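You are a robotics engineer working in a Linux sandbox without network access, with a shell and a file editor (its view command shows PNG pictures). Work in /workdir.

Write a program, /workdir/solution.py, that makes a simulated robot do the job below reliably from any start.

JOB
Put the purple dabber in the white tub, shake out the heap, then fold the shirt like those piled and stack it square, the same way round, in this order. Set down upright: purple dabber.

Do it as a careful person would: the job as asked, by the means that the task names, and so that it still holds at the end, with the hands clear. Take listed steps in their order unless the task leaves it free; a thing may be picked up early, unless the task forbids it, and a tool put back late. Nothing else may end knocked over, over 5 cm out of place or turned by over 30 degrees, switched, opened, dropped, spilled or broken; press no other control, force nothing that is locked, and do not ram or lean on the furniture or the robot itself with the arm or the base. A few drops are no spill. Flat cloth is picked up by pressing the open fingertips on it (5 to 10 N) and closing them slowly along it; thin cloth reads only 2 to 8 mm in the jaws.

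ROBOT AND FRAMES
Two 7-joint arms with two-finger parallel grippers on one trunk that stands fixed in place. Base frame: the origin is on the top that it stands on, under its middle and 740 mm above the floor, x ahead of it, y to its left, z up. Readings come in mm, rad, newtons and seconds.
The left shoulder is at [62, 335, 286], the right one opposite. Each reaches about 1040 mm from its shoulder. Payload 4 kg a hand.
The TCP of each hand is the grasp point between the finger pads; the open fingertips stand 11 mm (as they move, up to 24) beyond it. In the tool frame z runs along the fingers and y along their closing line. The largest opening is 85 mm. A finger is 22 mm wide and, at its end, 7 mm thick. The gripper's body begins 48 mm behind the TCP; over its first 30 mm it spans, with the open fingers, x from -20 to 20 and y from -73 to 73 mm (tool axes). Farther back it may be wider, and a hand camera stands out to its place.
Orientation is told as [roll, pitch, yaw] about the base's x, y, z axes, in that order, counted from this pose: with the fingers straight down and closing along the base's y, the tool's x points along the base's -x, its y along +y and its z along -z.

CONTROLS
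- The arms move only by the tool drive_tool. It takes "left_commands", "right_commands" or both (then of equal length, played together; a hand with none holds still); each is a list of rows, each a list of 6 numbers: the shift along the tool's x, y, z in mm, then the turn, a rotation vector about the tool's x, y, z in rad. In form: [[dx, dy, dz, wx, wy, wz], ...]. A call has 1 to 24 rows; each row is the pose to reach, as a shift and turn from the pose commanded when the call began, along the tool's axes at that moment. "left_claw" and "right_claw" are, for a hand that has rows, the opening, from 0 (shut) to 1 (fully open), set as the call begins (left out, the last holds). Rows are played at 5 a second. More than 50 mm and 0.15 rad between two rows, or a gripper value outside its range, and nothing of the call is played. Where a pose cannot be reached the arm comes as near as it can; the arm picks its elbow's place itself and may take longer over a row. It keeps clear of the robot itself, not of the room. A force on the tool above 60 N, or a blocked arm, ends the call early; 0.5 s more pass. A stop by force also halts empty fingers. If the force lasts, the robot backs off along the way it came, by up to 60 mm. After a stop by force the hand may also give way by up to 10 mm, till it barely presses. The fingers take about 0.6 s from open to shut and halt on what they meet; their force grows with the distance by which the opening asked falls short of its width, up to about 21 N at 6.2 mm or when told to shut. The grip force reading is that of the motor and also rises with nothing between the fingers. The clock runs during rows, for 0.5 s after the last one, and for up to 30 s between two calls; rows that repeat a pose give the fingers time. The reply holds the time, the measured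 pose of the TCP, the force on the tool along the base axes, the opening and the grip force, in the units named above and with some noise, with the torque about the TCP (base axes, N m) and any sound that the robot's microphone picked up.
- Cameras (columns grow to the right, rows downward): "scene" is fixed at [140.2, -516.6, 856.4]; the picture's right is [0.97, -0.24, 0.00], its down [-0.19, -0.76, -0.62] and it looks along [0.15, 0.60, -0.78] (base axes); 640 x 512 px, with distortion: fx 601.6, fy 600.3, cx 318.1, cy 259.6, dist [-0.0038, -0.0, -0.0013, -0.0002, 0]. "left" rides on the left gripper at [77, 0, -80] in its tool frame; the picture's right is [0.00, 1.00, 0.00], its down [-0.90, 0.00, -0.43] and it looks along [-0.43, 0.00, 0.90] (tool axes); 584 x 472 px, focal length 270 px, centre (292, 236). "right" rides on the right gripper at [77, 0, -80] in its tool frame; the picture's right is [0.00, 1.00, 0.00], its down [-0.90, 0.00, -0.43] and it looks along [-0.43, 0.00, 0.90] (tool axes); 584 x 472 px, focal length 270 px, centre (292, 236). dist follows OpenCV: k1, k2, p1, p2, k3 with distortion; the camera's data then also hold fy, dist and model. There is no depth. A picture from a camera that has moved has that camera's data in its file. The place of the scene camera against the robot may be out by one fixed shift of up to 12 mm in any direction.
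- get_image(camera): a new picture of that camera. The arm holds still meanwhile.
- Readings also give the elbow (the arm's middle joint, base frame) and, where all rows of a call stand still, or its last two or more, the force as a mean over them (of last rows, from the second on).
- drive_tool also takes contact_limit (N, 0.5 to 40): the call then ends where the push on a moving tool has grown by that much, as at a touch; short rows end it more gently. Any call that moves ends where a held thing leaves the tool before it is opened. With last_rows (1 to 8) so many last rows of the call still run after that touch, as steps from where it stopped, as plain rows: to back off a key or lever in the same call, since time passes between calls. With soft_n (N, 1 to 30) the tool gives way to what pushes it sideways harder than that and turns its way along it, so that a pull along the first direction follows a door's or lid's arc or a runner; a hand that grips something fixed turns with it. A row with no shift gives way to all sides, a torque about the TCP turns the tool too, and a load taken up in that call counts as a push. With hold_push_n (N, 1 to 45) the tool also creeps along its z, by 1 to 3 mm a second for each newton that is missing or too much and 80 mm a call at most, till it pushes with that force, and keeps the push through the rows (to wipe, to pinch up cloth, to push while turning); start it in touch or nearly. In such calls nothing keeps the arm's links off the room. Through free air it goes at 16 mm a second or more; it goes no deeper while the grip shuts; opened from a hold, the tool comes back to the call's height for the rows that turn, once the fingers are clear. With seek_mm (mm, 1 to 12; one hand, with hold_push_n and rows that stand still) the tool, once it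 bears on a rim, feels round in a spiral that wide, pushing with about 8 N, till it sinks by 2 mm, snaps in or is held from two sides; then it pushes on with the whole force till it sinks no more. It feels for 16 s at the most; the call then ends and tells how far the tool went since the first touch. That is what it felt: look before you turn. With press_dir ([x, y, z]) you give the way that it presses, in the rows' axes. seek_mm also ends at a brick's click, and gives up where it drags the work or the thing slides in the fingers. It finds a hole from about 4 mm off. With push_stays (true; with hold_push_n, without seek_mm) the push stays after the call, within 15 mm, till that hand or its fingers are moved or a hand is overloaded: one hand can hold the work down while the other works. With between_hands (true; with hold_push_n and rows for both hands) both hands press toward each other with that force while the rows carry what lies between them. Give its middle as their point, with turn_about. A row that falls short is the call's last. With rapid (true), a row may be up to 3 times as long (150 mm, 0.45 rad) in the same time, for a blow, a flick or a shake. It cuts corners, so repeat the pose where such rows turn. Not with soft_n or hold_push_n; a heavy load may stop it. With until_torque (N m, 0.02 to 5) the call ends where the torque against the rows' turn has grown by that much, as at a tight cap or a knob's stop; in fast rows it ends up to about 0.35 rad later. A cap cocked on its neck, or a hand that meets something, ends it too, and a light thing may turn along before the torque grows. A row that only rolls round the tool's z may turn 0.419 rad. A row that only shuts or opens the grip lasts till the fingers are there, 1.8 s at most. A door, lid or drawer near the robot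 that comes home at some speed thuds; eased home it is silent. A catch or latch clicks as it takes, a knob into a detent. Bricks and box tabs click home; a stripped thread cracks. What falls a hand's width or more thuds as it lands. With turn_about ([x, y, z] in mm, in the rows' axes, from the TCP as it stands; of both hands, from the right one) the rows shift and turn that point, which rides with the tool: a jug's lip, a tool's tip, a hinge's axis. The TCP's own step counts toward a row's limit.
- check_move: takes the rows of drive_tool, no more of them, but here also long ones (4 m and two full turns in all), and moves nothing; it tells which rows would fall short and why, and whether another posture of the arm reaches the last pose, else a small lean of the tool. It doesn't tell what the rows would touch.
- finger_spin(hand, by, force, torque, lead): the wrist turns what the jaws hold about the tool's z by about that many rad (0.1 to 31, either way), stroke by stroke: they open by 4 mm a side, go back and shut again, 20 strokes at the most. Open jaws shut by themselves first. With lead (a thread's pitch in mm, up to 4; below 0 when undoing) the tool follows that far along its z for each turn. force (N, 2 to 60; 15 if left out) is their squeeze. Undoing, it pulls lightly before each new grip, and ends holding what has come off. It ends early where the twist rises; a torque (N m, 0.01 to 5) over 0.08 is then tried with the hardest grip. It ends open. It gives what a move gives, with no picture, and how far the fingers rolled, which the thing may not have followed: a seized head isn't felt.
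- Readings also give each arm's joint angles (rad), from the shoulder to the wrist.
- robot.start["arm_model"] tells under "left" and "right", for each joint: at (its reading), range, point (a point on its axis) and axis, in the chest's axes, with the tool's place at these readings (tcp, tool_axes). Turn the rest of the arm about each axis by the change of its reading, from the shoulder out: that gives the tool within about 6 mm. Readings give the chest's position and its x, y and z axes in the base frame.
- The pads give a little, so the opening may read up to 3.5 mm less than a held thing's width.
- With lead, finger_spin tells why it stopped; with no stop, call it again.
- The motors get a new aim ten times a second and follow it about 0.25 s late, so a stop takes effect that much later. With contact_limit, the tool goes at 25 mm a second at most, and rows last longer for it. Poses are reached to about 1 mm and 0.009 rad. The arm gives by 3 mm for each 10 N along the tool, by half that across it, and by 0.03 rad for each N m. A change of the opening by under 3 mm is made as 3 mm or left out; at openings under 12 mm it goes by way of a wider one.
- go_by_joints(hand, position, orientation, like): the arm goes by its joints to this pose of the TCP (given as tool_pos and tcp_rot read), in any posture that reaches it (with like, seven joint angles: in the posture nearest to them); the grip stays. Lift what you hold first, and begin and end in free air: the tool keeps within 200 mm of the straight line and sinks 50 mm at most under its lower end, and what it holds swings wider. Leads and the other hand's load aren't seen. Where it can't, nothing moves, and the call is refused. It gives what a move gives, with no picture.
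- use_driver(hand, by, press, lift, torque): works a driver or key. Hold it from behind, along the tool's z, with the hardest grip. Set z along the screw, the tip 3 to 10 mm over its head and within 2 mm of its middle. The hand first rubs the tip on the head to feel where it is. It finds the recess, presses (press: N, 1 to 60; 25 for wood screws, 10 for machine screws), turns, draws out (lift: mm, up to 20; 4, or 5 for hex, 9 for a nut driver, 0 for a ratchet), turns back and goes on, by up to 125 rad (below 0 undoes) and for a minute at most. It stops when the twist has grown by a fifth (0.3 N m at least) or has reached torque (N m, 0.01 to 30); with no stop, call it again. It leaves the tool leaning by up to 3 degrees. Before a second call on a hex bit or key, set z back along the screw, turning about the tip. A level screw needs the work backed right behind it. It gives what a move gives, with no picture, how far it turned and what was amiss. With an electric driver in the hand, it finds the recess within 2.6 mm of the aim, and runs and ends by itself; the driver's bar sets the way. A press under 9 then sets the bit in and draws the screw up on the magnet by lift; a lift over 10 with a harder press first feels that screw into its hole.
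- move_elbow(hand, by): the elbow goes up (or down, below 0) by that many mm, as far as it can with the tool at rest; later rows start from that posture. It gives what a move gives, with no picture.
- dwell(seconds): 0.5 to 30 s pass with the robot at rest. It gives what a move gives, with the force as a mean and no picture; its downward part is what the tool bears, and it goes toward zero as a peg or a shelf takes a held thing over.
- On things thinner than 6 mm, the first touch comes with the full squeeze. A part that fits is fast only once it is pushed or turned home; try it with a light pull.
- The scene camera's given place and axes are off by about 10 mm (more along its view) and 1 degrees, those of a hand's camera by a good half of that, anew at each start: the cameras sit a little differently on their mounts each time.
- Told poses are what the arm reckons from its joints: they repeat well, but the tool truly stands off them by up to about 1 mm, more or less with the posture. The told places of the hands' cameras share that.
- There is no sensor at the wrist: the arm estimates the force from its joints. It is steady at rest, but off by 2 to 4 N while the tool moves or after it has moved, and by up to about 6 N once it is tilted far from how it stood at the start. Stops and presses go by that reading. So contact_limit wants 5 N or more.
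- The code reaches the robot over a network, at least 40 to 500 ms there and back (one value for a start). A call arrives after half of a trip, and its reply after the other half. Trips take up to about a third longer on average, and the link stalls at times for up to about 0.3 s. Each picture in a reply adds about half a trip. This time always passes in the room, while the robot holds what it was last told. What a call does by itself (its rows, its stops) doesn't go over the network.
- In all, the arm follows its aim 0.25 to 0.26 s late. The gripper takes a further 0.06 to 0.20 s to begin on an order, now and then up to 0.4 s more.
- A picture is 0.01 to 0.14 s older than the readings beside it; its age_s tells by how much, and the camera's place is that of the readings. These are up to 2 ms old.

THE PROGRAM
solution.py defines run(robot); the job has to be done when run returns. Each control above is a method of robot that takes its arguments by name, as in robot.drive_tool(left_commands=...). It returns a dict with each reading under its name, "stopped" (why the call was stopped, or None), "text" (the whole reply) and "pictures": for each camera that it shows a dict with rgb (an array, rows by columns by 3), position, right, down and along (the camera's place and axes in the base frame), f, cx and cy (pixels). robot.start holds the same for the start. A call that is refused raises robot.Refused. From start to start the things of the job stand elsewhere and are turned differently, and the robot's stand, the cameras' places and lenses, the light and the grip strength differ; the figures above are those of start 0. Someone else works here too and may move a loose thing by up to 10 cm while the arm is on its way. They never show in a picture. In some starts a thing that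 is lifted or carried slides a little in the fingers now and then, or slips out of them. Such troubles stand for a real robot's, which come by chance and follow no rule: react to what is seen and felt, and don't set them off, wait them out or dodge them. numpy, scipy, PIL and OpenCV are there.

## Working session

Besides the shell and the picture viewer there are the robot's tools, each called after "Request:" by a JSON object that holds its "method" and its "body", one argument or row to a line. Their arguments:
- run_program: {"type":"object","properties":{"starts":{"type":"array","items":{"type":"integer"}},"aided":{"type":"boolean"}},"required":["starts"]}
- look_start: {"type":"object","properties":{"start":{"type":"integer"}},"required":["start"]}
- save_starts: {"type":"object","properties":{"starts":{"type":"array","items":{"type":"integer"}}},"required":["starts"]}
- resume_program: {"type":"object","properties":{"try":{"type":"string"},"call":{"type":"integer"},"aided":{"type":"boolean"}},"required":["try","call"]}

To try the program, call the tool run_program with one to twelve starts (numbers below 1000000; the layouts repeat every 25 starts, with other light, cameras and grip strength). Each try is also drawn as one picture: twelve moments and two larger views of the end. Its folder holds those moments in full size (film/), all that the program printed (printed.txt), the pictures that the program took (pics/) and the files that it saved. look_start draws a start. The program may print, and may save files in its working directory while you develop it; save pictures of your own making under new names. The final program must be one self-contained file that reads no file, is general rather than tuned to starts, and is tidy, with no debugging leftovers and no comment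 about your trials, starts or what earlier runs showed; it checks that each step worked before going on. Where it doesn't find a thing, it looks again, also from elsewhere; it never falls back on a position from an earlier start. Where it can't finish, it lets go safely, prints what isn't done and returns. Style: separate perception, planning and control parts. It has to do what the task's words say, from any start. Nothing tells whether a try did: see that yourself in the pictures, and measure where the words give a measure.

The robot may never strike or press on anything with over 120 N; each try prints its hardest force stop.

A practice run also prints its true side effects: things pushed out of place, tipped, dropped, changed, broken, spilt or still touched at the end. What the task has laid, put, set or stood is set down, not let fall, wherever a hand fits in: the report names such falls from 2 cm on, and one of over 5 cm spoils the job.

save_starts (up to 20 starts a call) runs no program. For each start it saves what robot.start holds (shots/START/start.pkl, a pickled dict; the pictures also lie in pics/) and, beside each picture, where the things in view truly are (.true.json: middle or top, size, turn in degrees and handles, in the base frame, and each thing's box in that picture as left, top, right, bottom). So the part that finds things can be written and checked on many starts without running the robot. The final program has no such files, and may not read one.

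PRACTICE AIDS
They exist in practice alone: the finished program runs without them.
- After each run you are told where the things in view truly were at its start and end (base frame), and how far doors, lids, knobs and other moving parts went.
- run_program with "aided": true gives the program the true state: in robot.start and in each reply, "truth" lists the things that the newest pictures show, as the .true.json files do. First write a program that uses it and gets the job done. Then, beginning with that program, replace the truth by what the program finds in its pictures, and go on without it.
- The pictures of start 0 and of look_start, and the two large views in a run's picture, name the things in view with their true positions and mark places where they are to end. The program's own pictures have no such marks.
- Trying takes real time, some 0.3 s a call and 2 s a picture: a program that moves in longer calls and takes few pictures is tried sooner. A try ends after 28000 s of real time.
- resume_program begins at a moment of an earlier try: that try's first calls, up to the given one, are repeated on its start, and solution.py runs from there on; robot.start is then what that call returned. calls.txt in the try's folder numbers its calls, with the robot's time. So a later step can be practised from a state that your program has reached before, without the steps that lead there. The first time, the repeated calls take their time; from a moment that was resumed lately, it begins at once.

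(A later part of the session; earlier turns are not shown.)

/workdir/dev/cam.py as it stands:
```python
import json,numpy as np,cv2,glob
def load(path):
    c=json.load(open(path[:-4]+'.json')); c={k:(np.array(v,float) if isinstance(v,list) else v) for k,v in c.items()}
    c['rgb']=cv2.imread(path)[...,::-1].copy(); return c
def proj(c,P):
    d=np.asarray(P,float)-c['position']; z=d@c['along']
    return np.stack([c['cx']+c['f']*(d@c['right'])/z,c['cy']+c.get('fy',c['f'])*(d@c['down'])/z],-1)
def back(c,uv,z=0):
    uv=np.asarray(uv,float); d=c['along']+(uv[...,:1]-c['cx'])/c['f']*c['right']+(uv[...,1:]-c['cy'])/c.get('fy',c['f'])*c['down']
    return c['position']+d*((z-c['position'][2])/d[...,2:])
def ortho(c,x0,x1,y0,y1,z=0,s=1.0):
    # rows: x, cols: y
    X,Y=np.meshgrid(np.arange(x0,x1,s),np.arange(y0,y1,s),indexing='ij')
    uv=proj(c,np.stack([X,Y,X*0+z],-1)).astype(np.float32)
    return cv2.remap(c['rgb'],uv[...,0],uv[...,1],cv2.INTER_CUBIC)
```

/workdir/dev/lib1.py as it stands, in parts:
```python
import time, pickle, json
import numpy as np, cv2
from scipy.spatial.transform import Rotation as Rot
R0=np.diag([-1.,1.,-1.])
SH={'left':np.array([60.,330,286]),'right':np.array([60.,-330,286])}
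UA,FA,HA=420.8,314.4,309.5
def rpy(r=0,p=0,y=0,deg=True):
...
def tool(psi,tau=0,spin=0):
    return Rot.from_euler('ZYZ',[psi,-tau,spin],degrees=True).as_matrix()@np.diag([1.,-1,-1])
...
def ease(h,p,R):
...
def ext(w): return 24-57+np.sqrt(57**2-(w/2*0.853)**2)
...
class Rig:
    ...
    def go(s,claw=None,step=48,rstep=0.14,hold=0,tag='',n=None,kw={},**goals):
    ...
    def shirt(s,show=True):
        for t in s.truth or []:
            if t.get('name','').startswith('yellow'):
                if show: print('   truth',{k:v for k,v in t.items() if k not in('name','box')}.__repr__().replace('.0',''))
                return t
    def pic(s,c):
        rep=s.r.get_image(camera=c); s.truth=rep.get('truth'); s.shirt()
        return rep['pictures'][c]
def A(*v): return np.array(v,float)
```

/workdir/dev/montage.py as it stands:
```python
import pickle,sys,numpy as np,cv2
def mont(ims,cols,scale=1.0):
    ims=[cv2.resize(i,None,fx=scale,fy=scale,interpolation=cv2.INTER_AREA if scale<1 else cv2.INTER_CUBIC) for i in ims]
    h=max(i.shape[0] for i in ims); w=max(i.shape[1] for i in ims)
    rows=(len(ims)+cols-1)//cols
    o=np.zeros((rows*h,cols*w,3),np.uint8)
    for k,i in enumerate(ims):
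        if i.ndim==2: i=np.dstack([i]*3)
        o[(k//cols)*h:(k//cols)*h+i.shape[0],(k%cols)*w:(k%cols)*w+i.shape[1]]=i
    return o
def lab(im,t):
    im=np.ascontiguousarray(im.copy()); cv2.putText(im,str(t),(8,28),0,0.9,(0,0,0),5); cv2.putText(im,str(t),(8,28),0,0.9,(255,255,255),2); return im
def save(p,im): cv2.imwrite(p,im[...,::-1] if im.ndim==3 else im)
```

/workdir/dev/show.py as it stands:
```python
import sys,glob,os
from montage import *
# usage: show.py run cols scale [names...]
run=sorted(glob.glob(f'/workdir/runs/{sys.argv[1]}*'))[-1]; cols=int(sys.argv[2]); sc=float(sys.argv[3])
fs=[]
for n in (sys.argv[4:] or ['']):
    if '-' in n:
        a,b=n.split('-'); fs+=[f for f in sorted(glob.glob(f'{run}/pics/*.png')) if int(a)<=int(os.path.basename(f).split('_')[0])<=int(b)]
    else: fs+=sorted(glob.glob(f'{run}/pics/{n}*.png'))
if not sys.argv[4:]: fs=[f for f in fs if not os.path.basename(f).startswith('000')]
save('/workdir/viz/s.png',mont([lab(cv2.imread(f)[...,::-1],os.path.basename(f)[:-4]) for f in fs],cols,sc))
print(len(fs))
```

```bash
cd /workdir; python3 - <<'E'
s=open('dev/lib1.py').read()
s=s.replace("import time, pickle, json\n","import time, pickle, json\n_LOG=open('log.txt','w')\ndef print(*a,flush=True):\n    _LOG.write(' '.join(map(str,a))+'\\n'); _LOG.flush()\n")
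open('dev/lib1.py','w').write(s)
E
cat > dev/e4.py <<'E'
def run(robot):
    g=Rig(robot); yc=20
    for sp in (390,420,445,465):
        g.go(right=(A(400,yc-sp/2,480),tool(40,25)),left=(A(400,yc+sp/2,480),tool(-40,25)),tag=f'span {sp}',hold=2)
        g.pic('right')
        Fy=g.last['right_force'][1]-g.last['left_force'][1]
        if Fy>14 or g.shirt(False)['neck'][2]>465: break
    def both(pts,**k): return g.go(right=[(A(x,yc-sp/2,z),None) for x,z in pts],left=[(A(x,yc+sp/2,z),None) for x,z in pts],**k)
    sp-=15
    both([(400,400),(400,480),(400,400),(400,480),(400,480)],step=140,rstep=.4,kw={'rapid':True},tag='shake')
    g.pic('scene')
    both([(530,440),(530,380),(420,230),(280,110),(140,45)],tag='lay')
    g.pic('scene')
    g.go(right=(None,None),left=(None,None),claw={'left':.5,'right':.5},tag='open')
    g.go(right=[(A(200,-200,200),None),(A(380,-330,350),tool(0,10))],left=[(A(200,220,200),None),(A(380,30,520),tool(-5,15))],tag='up')
    g.go(left=(None,None),claw={'left':1})
    g.pic('left'); g.pic('scene')
E
cat dev/lib1.py dev/e4.py > solution.py
```

```text
(no output)
```

Request:
{"method": "resume_program", "body": {
  "try": "006_start0",
  "call": 9,
  "aided": true
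}}

```text
start 0: the program ran to its end; ended at 46 s after 17 calls; force stops 0; side effects: none; picture: runs/007_start0/film.png
truly, at the start (base frame, mm): purple dabber middle [426.0, 232.0, 25.0], turned 113.0 degrees; dabber tub top [441.0, -231.0, 4.0], turned 102.0 degrees; yellow painting shirt middle [246.0, -223.0, 32.0], its own corners (two of the hem, then the upper outer ends) [[242.0, -174.0, 1.0], [267.0, -235.0, 1.0], [298.0, -294.0, 1.0], [184.0, -185.0, 1.0]], the middle of its top edge [270.0, -257.0, 34.0], 19% lying open; white tub middle [441.0, -231.0, 20.0], turned 102.0 degrees; orange dabber middle [405.0, -207.0, 29.0], turned 102.0 degrees
truly, at the end (base frame, mm): purple dabber middle [426.0, 232.0, 25.0], turned 113.0 degrees; dabber tub top [441.0, -231.0, 4.0], turned 102.0 degrees; yellow painting shirt middle [198.0, -20.0, 7.0], its own corners (two of the hem, then the upper outer ends) [[362.0, 176.0, 11.0], [416.0, -125.0, 12.0], [147.0, -238.0, 6.0], [136.0, 170.0, 1.0]], the middle of its top edge [63.0, -51.0, 2.0], 75% lying open; orange dabber middle [405.0, -207.0, 29.0], turned 102.0 degrees; white tub middle [441.0, -231.0, 20.0], turned 102.0 degrees
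```

```bash
cd /workdir; d=$(ls -d runs/* | tail -1); ls $d $d/pics; cut -c1-300 $d/log.txt; python3 dev/show.py 007 3 1.0
```

```text
runs/007_start0:
calls.txt
film
film.png
log.txt
pics
printed.txt
solution.py

runs/007_start0/pics:
013_scene.json
013_scene.png
015_right.json
015_right.png
017_right.json
017_right.png
019_right.json
019_right.png
022_right.json
022_right.png
024_scene.json
024_scene.png
026_scene.json
026_scene.png
031_left.json
031_left.png
032_scene.json
032_scene.png
[span 390] t=26.4 (12s) L(400.2 215.0 479.4) w3.2 F(0.5 -1.2 0.1) R(400.5 -174.8 479.9) w4.1 F(-2.1 2.1 -0.5) 
   truth {'centre': [409, 16, 348], 'corners': [[425, -159, 447], [424, 216, 440], [400, 215, 469], [390, -185, 458]], 'top_z': 478, 'own_corners': [[388, 183, 174], [400, -101, 132], [408, -169, 451], [413, 208, 426]], 'lies_open': 0.18, 'neck': [408, -33, 427]}
[span 420] t=28.0 (23s) L(400.1 230.0 480.1) w3.2 F(0.6 -2.0 -0.8) R(399.9 -190.1 480.0) w4.1 F(-2.3 0.5 -1.2) 
   truth {'centre': [411, 16, 361], 'corners': [[425, -174, 448], [422, 229, 438], [401, 229, 469], [390, -200, 457]], 'top_z': 490, 'own_corners': [[400, 182, 179], [401, -99, 139], [407, -184, 451], [412, 218, 425]], 'lies_open': 0.17, 'neck': [398, -29, 460]}
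[span 445] t=29.6 (34s) L(399.8 241.9 479.5) w3.2 F(0.3 -2.8 -0.5) R(400.3 -201.8 480.4) w4.1 F(-2.7 1.4 0.9) 
   truth {'centre': [410, 17, 366], 'corners': [[420, -191, 446], [424, 242, 434], [400, 241, 469], [389, -210, 466]], 'top_z': 478, 'own_corners': [[406, 181, 184], [411, -98, 147], [408, -195, 451], [418, 232, 424]], 'lies_open': 0.18, 'neck': [365, -12, 403]}
[span 465] t=31.1 (45s) L(399.5 250.6 479.9) w3.2 F(-0.3 -5.3 -0.1) R(399.9 -210.6 480.6) w4.1 F(-3.7 5.1 0.2) 
   truth {'centre': [410, 17, 371], 'corners': [[420, -199, 447], [424, 249, 434], [400, 250, 469], [388, -218, 463]], 'top_z': 478, 'own_corners': [[406, 179, 190], [406, -97, 155], [408, -204, 451], [418, 238, 425]], 'lies_open': 0.18, 'neck': [368, -13, 413]}
[shake] t=33.3 (60s) L(399.7 244.9 480.2) w3.2 F(-0.1 -1.9 -0.8) R(400.0 -204.5 479.8) w4.1 F(-2.0 2.5 -1.6) 
   truth {'centre': [411, 17, 367], 'corners': [[420, -194, 446], [424, 245, 433], [400, 244, 469], [389, -212, 463]], 'top_z': 479, 'own_corners': [[406, 183, 186], [409, -99, 149], [408, -198, 451], [418, 234, 425]], 'lies_open': 0.17, 'neck': [370, -13, 405]}
[lay] t=37.9 (93s) L(140.6 243.2 45.4) w3.2 F(-0.6 -5.6 1.4) R(142.0 -204.6 45.0) w4.1 F(-0.8 6.5 1.8) 
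   truth {'centre': [204, 10, 10], 'corners': [[389, 170, 2], [124, 255, 19], [121, -222, 32], [404, -129, 11]], 'top_z': 41, 'own_corners': [[385, 175, 11], [404, -129, 11], [133, -216, 17], [145, 244, 1]], 'lies_open': 0.71, 'neck': [90, -15, 4]}
[open] t=39.9 (109s) L(140.8 243.3 45.6) w43.3 F(-1.1 -0.1 1.0) R(141.7 -204.7 44.5) w42.0 F(-0.6 -1.1 0.3) 
[up] t=43.3 (117s) L(380.3 30.8 520.2) w43.3 F(0.4 -1.8 0.4) R(381.2 -330.8 350.7) w42.0 F(-1.8 -0.1 2.6) 
[] t=45.0 (119s) L(380.0 29.9 519.8) w85.3 F(1.5 -2.4 0.8) R(381.3 -330.5 350.6) w42.0 F(-2.6 1.0 1.8) 
   truth {'centre': [198, -20, 7], 'corners': [[416, -125, 12], [362, 176, 11], [135, 184, 6], [113, -240, 9]], 'top_z': 36, 'own_corners': [[362, 176, 11], [416, -125, 12], [147, -238, 6], [136, 170, 1]], 'lies_open': 0.75, 'neck': [63, -51, 2]}
   truth {'centre': [198, -20, 7], 'corners': [[416, -125, 12], [362, 176, 11], [135, 184, 6], [113, -240, 9]], 'top_z': 36, 'own_corners': [[362, 176, 11], [416, -125, 12], [147, -238, 6], [136, 170, 1]], 'lies_open': 0.75, 'neck': [63, -51, 2]}
9
```

View /workdir/viz/s.png

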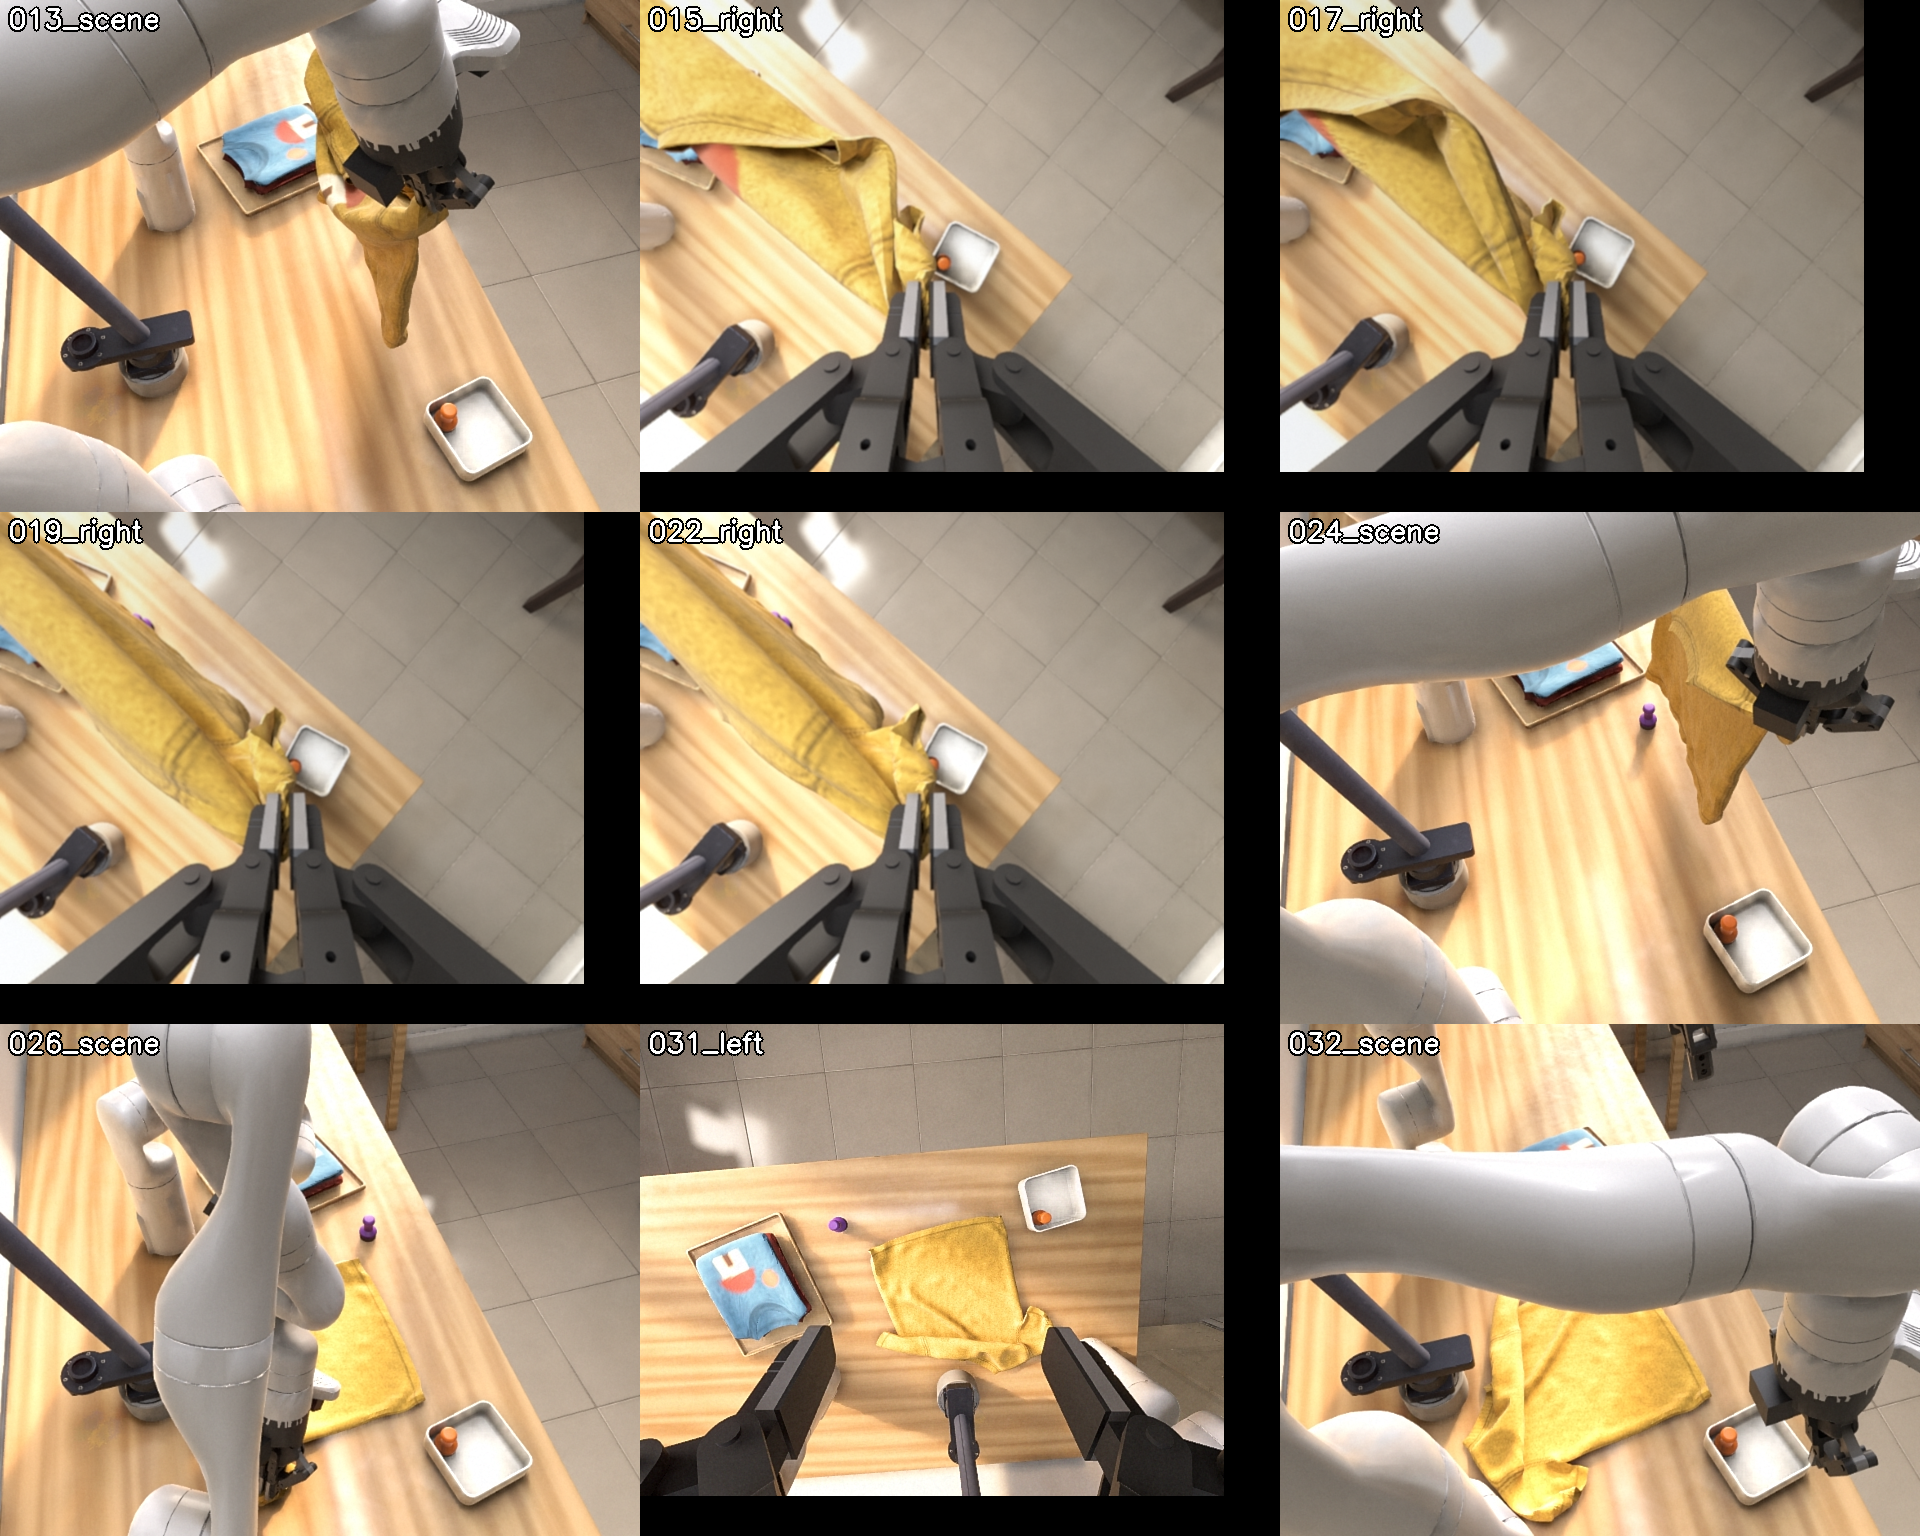

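```bash
cd /workdir; cat >> dev/lib1.py <<'E'
def tip(p,R,h,w): return A(p[0],p[1],h+11*np.hypot(*R[:2,2]))-R[:,2]*ext(w)
E
cat > dev/e5.py <<'E'
def run(robot):
    g=Rig(robot)
    a,b=A(362,176,0),A(416,-125,0); u=(a-b)/np.linalg.norm(a-b); v=A(-u[1],u[0],0)
    pl=a-u*20+v*20; pr=b+u*20+v*20
    Rl=tool(-35,0); Rr=tool(55,0); w=36
    g.go(right=[(tip(pr,Rr,130,w),Rr),(tip(pr,Rr,15,w),Rr),(tip(pr,Rr,0,w),Rr)],left=[(tip(pl,Rl,130,w),Rl),(tip(pl,Rl,15,w),Rl),(tip(pl,Rl,0,w),Rl)],claw={'left':w/85,'right':w/85},tag='down')
    g.go(right=(None,None),left=(None,None),claw={'left':0,'right':0},tag='close')
    sp=275; yc=30
    def both(pts,**k): return g.go(right=[(A(x,yc-sp/2,z),tool(35,t)) for x,z,t in pts],left=[(A(x,yc+sp/2,z),tool(-35,t)) for x,z,t in pts],**k)
    both([(360,150,0),(330,520,25)],tag='lift')
    g.pic('scene')
    both([(330,420,25),(330,520,25),(330,420,25),(330,520,25),(330,520,25)],step=140,rstep=.4,kw={'rapid':True},tag='shake')
    g.pic('scene')
    both([(200,500,20),(150,420,15),(290,230,5),(420,100,0),(540,35,0)],tag='lay')
    g.pic('scene')
    g.go(right=(None,None),left=(None,None),claw={'left':.5,'right':.5},tag='open')
    g.go(right=[(A(540,-130,100),None),(A(380,-330,350),tool(0,10))],left=[(A(540,190,100),None),(A(440,30,450),tool(0,8))],tag='up')
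    g.go(left=(None,None),claw={'left':1})
    g.pic('left'); g.pic('scene')
E
cat dev/lib1.py dev/e5.py > solution.py
```

```text
(no output)
```

Request:
{"method": "resume_program", "body": {
  "try": "007_start0",
  "call": 26,
  "aided": true
}}

```text
start 0: the program ran to its end; ended at 72 s after 13 calls; force stops 0; side effects: none; picture: runs/008_start0/film.png
truly, at the start (base frame, mm): purple dabber middle [426.0, 232.0, 25.0], turned 113.0 degrees; dabber tub top [441.0, -231.0, 4.0], turned 102.0 degrees; yellow painting shirt middle [246.0, -223.0, 32.0], its own corners (two of the hem, then the upper outer ends) [[242.0, -174.0, 1.0], [267.0, -235.0, 1.0], [298.0, -294.0, 1.0], [184.0, -185.0, 1.0]], the middle of its top edge [270.0, -257.0, 34.0], 19% lying open; white tub middle [441.0, -231.0, 20.0], turned 102.0 degrees; orange dabber middle [405.0, -207.0, 29.0], turned 102.0 degrees
truly, at the end (base frame, mm): purple dabber middle [426.0, 232.0, 25.0], turned 113.0 degrees; dabber tub top [441.0, -231.0, 4.0], turned 102.0 degrees; yellow painting shirt middle [351.0, 20.0, 5.0], its own corners (two of the hem, then the upper outer ends) [[552.0, 177.0, 2.0], [565.0, -132.0, 6.0], [285.0, -149.0, 1.0], [265.0, 204.0, 1.0]], the middle of its top edge [157.0, 10.0, 2.0], 88% lying open; orange dabber middle [405.0, -207.0, 29.0], turned 102.0 degrees; white tub middle [441.0, -231.0, 20.0], turned 102.0 degrees
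```

```bash
cd /workdir; d=$(ls -d runs/* | tail -1); tail -2 runs/007*/calls.txt; cut -c1-300 $d/log.txt; python3 dev/show.py 008 3 1.0
```

```text
25 45.2 s get_image
26 45.5 s get_image
[down] t=48.9 (5s) L(345.7 153.9 24.8) w36.4 F(0.8 0.9 10.1) R(393.4 -107.9 24.8) w36.8 F(-2.9 -1.9 13.1) 
[close] t=54.6 (40s) L(346.8 152.9 26.1) w3.2 F(1.7 0.6 12.3) R(394.3 -107.5 26.4) w4.1 F(-2.1 0.8 11.2) 
[lift] t=57.4 (59s) L(329.8 167.7 520.1) w2.8 F(1.3 -0.7 -1.5) R(329.4 -107.1 519.8) w4.1 F(-0.2 -0.3 0.6) 
   truth {'centre': [318, 19, 305], 'corners': [[353, 211, 185], [299, 189, 174], [251, -140, 186], [317, -148, 197]], 'top_z': 522, 'own_corners': [[349, 167, 487], [345, -114, 490], [305, -150, 190], [344, 205, 173]], 'lies_open': 0.21, 'neck': [308, 4, 117]}
[shake] t=60.1 (75s) L(329.9 167.9 520.0) w2.8 F(-0.7 -1.6 0.4) R(329.5 -106.9 519.4) w4.1 F(-2.4 1.9 1.5) 
   truth {'centre': [326, 20, 303], 'corners': [[376, 187, 182], [305, 186, 161], [261, -135, 167], [329, -144, 269]], 'top_z': 519, 'own_corners': [[350, 166, 487], [345, -114, 489], [324, -133, 182], [365, 185, 171]], 'lies_open': 0.17, 'neck': [328, 8, 113]}
[lay] t=64.7 (106s) L(539.0 168.4 34.8) w2.8 F(-2.1 -1.4 1.0) R(539.5 -106.8 34.2) w4.1 F(-2.8 1.3 -0.6) 
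   truth {'centre': [351, 22, 6], 'corners': [[544, -122, 8], [546, 179, 2], [210, 192, 16], [211, -154, 14]], 'top_z': 34, 'own_corners': [[546, 179, 2], [544, -122, 8], [285, -149, 1], [263, 204, 1]], 'lies_open': 0.87, 'neck': [156, 10, 2]}
[open] t=66.3 (116s) L(539.9 169.1 34.8) w42.8 F(-0.6 -0.6 0.3) R(539.4 -107.8 34.5) w42.8 F(-1.8 1.6 1.0) 
[up] t=69.9 (119s) L(440.3 31.1 450.2) w42.8 F(0.8 0.3 1.7) R(380.6 -328.7 348.9) w42.8 F(-1.0 -0.5 3.4) 
[] t=71.7 (121s) L(440.0 30.3 450.0) w84.8 F(0.7 0.5 1.5) R(380.6 -328.8 349.0) w42.8 F(-1.2 -0.5 3.4) 
   truth {'centre': [351, 20, 5], 'corners': [[565, -132, 6], [552, 177, 2], [212, 193, 15], [210, -155, 12]], 'top_z': 34, 'own_corners': [[552, 177, 2], [565, -132, 6], [285, -149, 1], [265, 204, 1]], 'lies_open': 0.88, 'neck': [157, 10, 2]}
   truth {'centre': [351, 20, 5], 'corners': [[565, -132, 6], [552, 177, 2], [212, 193, 15], [210, -155, 12]], 'top_z': 34, 'own_corners': [[552, 177, 2], [565, -132, 6], [285, -149, 1], [265, 204, 1]], 'lies_open': 0.88, 'neck': [157, 10, 2]}
6
```

View /workdir/viz/s.png

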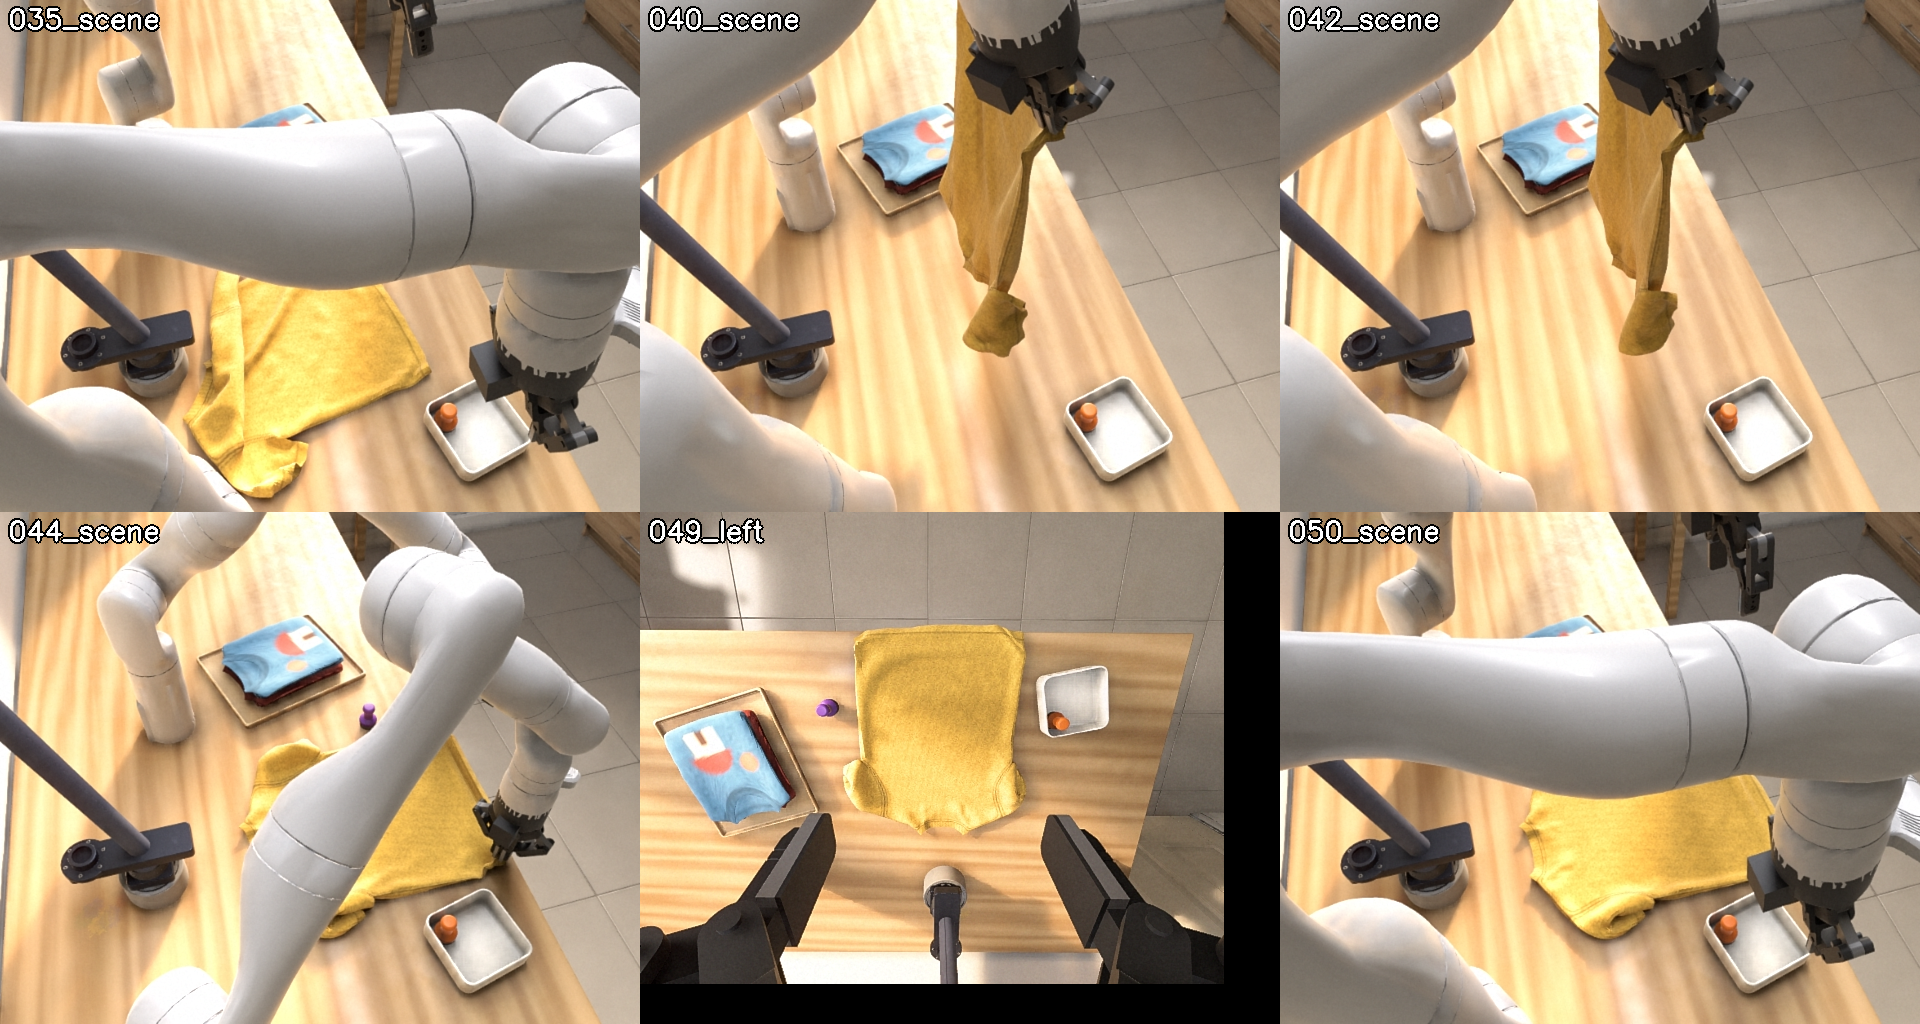

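```bash
cd /workdir; cat > dev/t3.py <<'E'
from cam import *; from montage import *
def grid(im,x0,y0,s,step=50):
    im=im.copy()
    for x in range(int(np.ceil(x0/step))*step,int(x0+im.shape[0]*s),step):
        r=int((x-x0)/s); im[r,::4]=(0,0,255); cv2.putText(im,str(x),(2,r-2),0,0.45,(0,0,160),1)
    for y in range(int(np.ceil(y0/step))*step,int(y0+im.shape[1]*s),step):
        r=int((y-y0)/s); im[::4,r]=(0,0,255); cv2.putText(im,str(y),(r+2,12),0,0.45,(0,0,160),1)
    return im
if __name__=='__main__':
    c=load('runs/008_start0/pics/049_left.png')
    a=grid(ortho(c,100,600,-220,280,5,0.6),100,-220,0.6)
    c=load('runs/004_start0/pics/003_left.png')
    b=grid(ortho(c,120,480,250,610,42,0.45),120,250,0.45)
    save('viz/s.png',mont([a,b],2))
E
python3 dev/t3.py
```

```text
(no output)
```

View /workdir/viz/s.png

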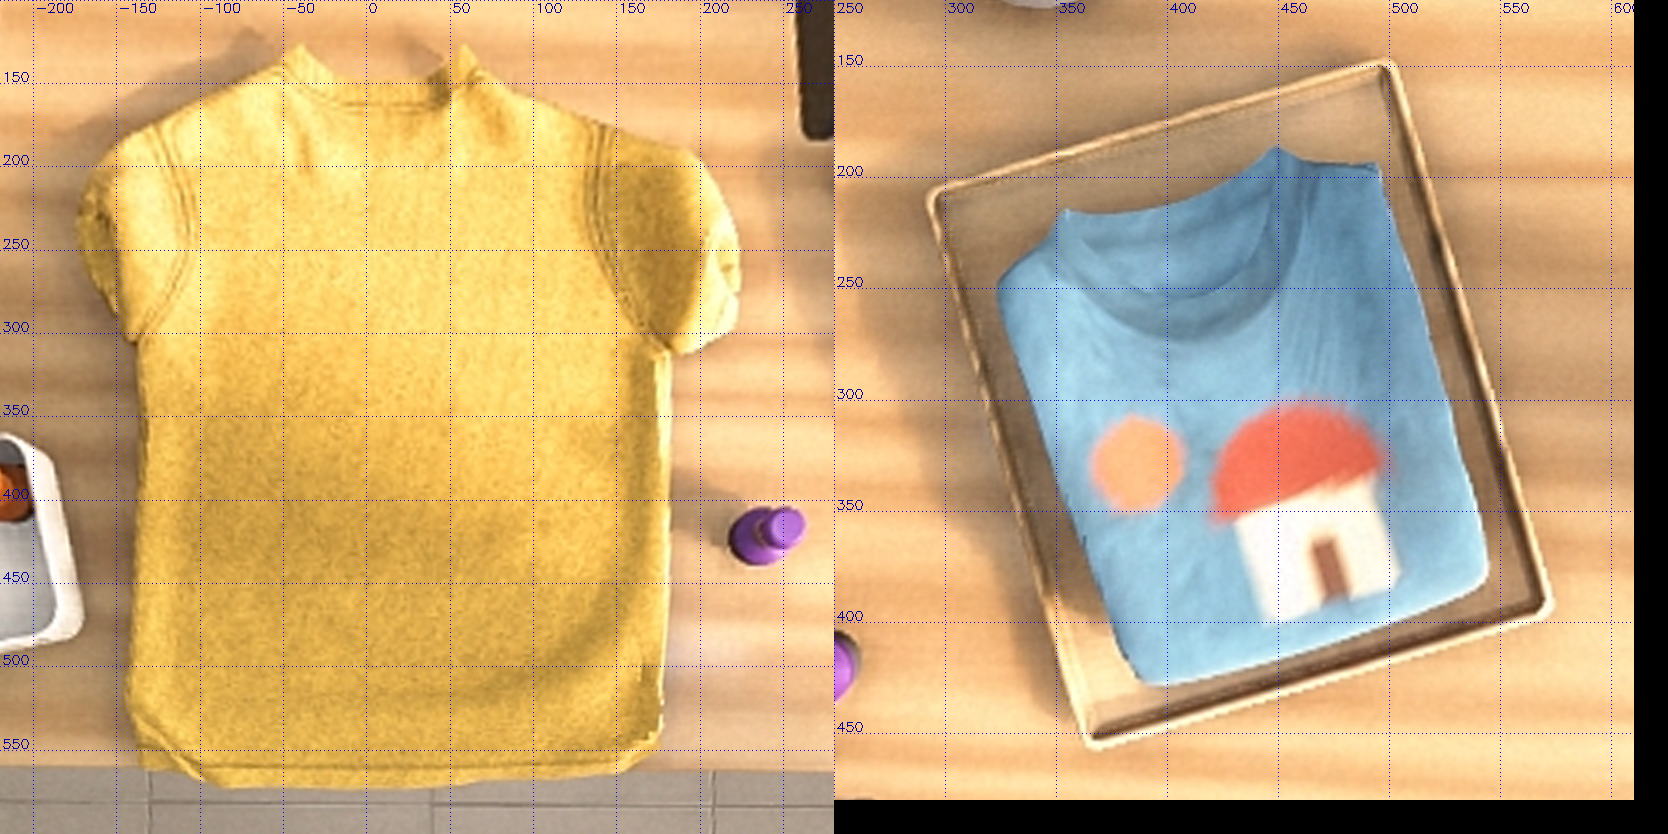

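```bash
cd /workdir; cat > dev/crop.py <<'E'
import sys,glob
from montage import *
# crop.py cols scale run:name:x:y:w:h ...
ims=[]
for a in sys.argv[3:]:
    r,n,x,y,w,h=a.split(':'); f=sorted(glob.glob(f'/workdir/runs/{r}*/pics/{n}*.png'))[0]; x,y,w,h=map(int,(x,y,w,h))
    ims.append(lab(cv2.resize(cv2.imread(f)[y:y+h,x:x+w,::-1],None,fx=float(sys.argv[2]),fy=float(sys.argv[2]),interpolation=cv2.INTER_CUBIC),n))
save('/workdir/viz/s.png',mont(ims,int(sys.argv[1])))
E
python3 dev/crop.py 3 3 008:035:170:330:200:180 008:040:250:190:200:180 008:042:250:190:200:180 008:044:220:190:200:260 008:050:220:260:200:180 007:031:220:230:200:150
```

```text
(no output)
```

View /workdir/viz/s.png

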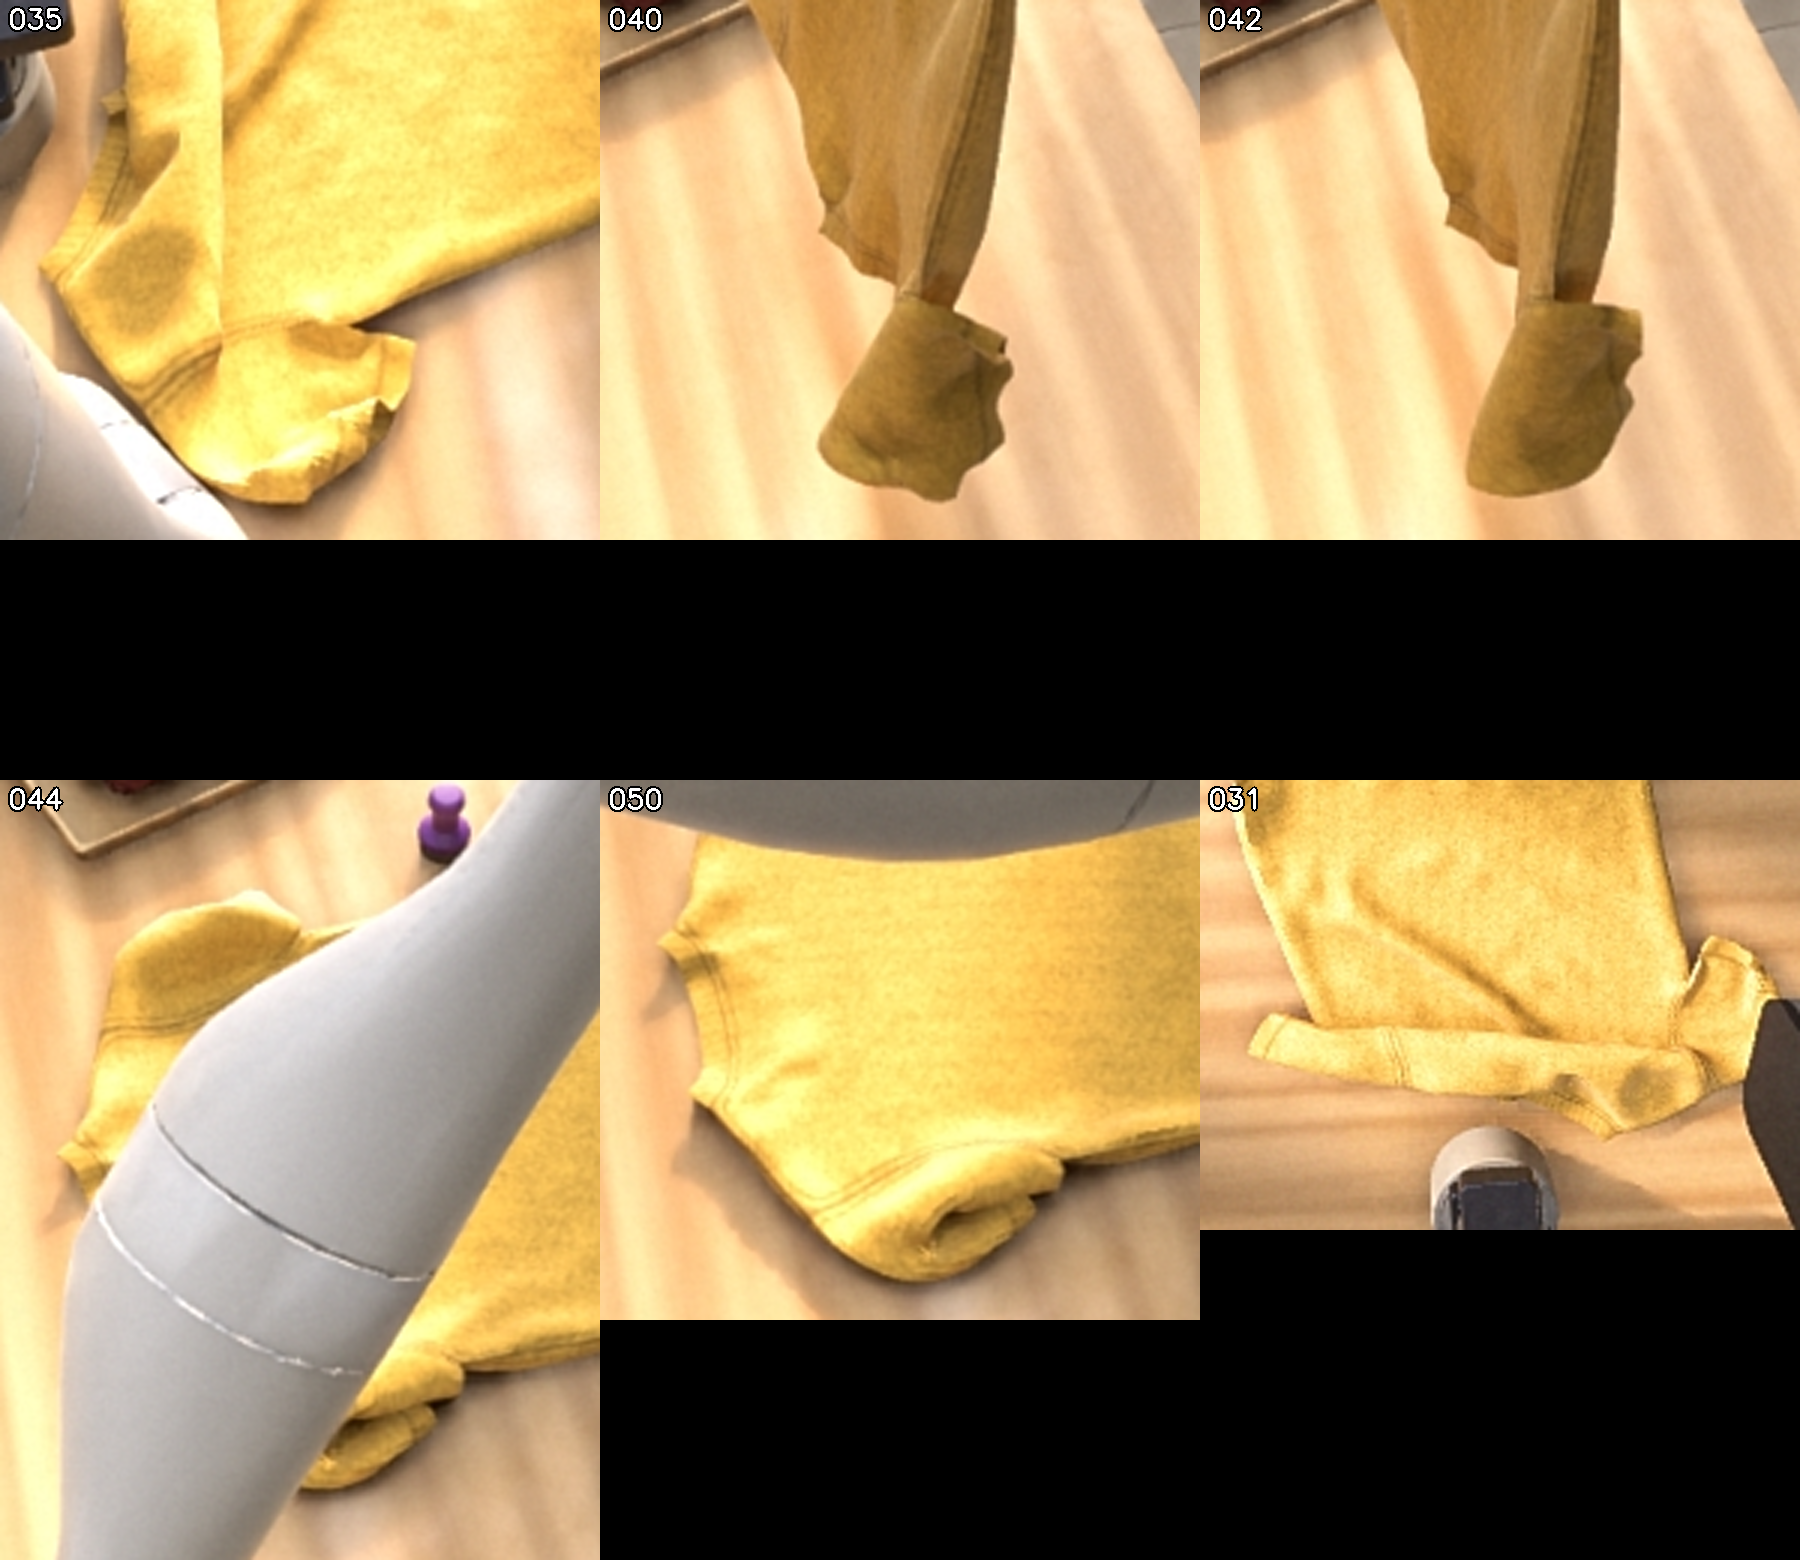

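```bash
cd /workdir; cat >> dev/lib1.py <<'E'
def pinch(g,w=36,h=0,up=110,**pts):
    g.go(claw={k:w/85 for k in pts},tag='down',**{k:[(tip(p,R,up,w),R),(tip(p,R,15+h,w),R),(tip(p,R,h,w),R)] for k,(p,R) in pts.items()})
    g.go(claw={k:0 for k in pts},tag='close',**{k:(None,None) for k in pts})
def letgo(g,hs=('left','right'),w=30,up=110):
    g.go(claw={k:w/85 for k in hs},tag='open',**{k:(None,None) for k in hs})
    g.go(tag='up',**{k:(g.cmd[k][0]+[0,0,up],None) for k in hs})
def look(g,p=(440,30,400)):
    g.go(right=(A(380,-330,300),tool(0,10)),left=(A(*p),tool(0,8)),claw={'left':1},tag='look')
    return g.pic('left')
E
cat > dev/e6.py <<'E'
def run(robot):
    g=Rig(robot)
    pl,pr=A(255,208,0),A(245,-160,0); Rl,Rr=tool(-10,0),tool(10,0)
    Rl=ease('left',tip(pl,Rl,0,40),Rl); Rr=ease('right',tip(pr,Rr,0,40),Rr)
    pinch(g,w=40,h=1,left=(pl,Rl),right=(pr,Rr))
    g.go(left=[(tip(pl+[0,15,0],Rl,50,0),None),(tip(pl+[0,45,0],Rl,45,0),None)],right=[(tip(pr+[0,-15,0],Rr,50,0),None),(tip(pr+[0,-55,0],Rr,45,0),None)],step=25,tag='pull')
    g.pic('scene'); g.pic('left'); g.pic('right')
    g.go(left=[(tip(pl+[0,55,0],Rl,10,0),None)],right=[(tip(pr+[0,-65,0],Rr,10,0),None)],step=25,tag='pull')
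    letgo(g); look(g); g.pic('scene')
E
cat dev/lib1.py dev/e6.py > solution.py; tail -1 runs/008*/calls.txt
cat > dev/top.py <<'E'
import sys,glob
from cam import *; from montage import *; from t3 import grid
# top.py cols scale x0 x1 y0 y1 z run:name ...
cols=int(sys.argv[1]); s=float(sys.argv[2]); x0,x1,y0,y1,z=map(int,sys.argv[3:8]); ims=[]
for a in sys.argv[8:]:
    r,n=a.split(':'); fs=sorted(glob.glob(f'/workdir/runs/{r}*/pics/*_left.png')) if n=='L' else sorted(glob.glob(f'/workdir/runs/{r}*/pics/{n}*.png'))
    f=fs[-1]; ims.append(lab(grid(ortho(load(f),x0,x1,y0,y1,z,s),x0,y0,s),a))
save('/workdir/viz/t.png',mont(ims,cols))
E
```

```text
39 72.1 s get_image
```

Request:
{"method": "resume_program", "body": {
  "try": "008_start0",
  "call": 39,
  "aided": true
}}

```text
start 0: the program ran to its end; ended at 87 s after 12 calls; force stops 0; side effects: none; picture: runs/009_start0/film.png
truly, at the start (base frame, mm): purple dabber middle [426.0, 232.0, 25.0], turned 113.0 degrees; dabber tub top [441.0, -231.0, 4.0], turned 102.0 degrees; yellow painting shirt middle [246.0, -223.0, 32.0], its own corners (two of the hem, then the upper outer ends) [[242.0, -174.0, 1.0], [267.0, -235.0, 1.0], [298.0, -294.0, 1.0], [184.0, -185.0, 1.0]], the middle of its top edge [270.0, -257.0, 34.0], 19% lying open; white tub middle [441.0, -231.0, 20.0], turned 102.0 degrees; orange dabber middle [405.0, -207.0, 29.0], turned 102.0 degrees
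truly, at the end (base frame, mm): purple dabber middle [426.0, 232.0, 25.0], turned 113.0 degrees; dabber tub top [441.0, -231.0, 4.0], turned 102.0 degrees; yellow painting shirt middle [326.0, 7.0, 11.0], its own corners (two of the hem, then the upper outer ends) [[466.0, 160.0, 13.0], [492.0, -140.0, 5.0], [315.0, -190.0, 19.0], [322.0, 219.0, 9.0]], the middle of its top edge [238.0, 20.0, 8.0], 59% lying open; orange dabber middle [405.0, -207.0, 29.0], turned 102.0 degrees; white tub middle [441.0, -231.0, 20.0], turned 102.0 degrees
```

```bash
cd /workdir; d=$(ls -d runs/* | tail -1); cut -c1-300 $d/log.txt; python3 dev/show.py 009 3 1.0
```

```text
[down] t=75.3 (7s) L(256.3 206.3 26.4) w41.2 F(-1.0 -0.7 11.3) R(244.3 -157.8 25.5) w40.5 F(-3.8 1.8 8.3) 
[close] t=76.6 (15s) L(256.9 206.4 28.0) w3.2 F(-0.2 1.5 16.0) R(245.6 -157.1 26.9) w3.6 F(-1.5 0.9 9.9) 
[pull] t=78.3 (26s) L(257.8 245.5 71.7) w2.8 F(2.0 -16.1 0.2) R(248.4 -207.4 72.2) w4.1 F(-2.3 18.2 -0.1) 
   truth {'centre': [330, 13, 24], 'corners': [[526, 171, 12], [242, 249, 57], [224, -204, 53], [526, -132, 6]], 'top_z': 92, 'own_corners': [[526, 171, 12], [526, -132, 6], [285, -216, 43], [272, 239, 42]], 'lies_open': 0.76, 'neck': [210, 4, 77]}
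   truth {'centre': [330, 13, 24], 'corners': [[526, 171, 12], [242, 249, 57], [224, -204, 53], [526, -132, 6]], 'top_z': 93, 'own_corners': [[526, 171, 12], [526, -132, 6], [285, -216, 43], [272, 239, 42]], 'lies_open': 0.76, 'neck': [210, 4, 78]}
   truth {'centre': [330, 13, 24], 'corners': [[526, 171, 12], [242, 249, 57], [224, -204, 53], [526, -132, 6]], 'top_z': 93, 'own_corners': [[526, 171, 12], [526, -132, 6], [285, -216, 43], [272, 239, 42]], 'lies_open': 0.76, 'neck': [211, 4, 78]}
[pull] t=80.2 (44s) L(258.1 253.1 37.5) w3.2 F(0.5 -21.9 0.7) R(249.5 -214.1 37.0) w5.2 F(-1.0 25.5 1.0) 
[open] t=82.0 (58s) L(257.9 252.6 37.6) w30.4 F(0.4 -2.9 0.6) R(250.1 -213.9 37.7) w31.2 F(-3.3 5.2 1.9) 
[up] t=83.3 (65s) L(257.0 259.5 145.6) w31.2 F(-0.3 -6.7 0.8) R(245.5 -222.4 146.6) w32.1 F(-1.3 5.9 -0.1) 
[look] t=86.6 (77s) L(440.4 30.0 399.9) w85.3 F(-1.2 0.6 -0.3) R(379.2 -329.9 300.0) w30.4 F(-1.3 2.8 2.0) 
   truth {'centre': [326, 7, 11], 'corners': [[492, -140, 5], [466, 160, 13], [303, 229, 5], [271, -185, 10]], 'top_z': 54, 'own_corners': [[466, 160, 13], [492, -140, 5], [315, -190, 19], [322, 219, 9]], 'lies_open': 0.59, 'neck': [238, 20, 8]}
   truth {'centre': [326, 7, 11], 'corners': [[492, -140, 5], [466, 160, 13], [303, 229, 5], [271, -185, 10]], 'top_z': 54, 'own_corners': [[466, 160, 13], [492, -140, 5], [315, -190, 19], [322, 219, 9]], 'lies_open': 0.59, 'neck': [238, 20, 8]}
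6
```

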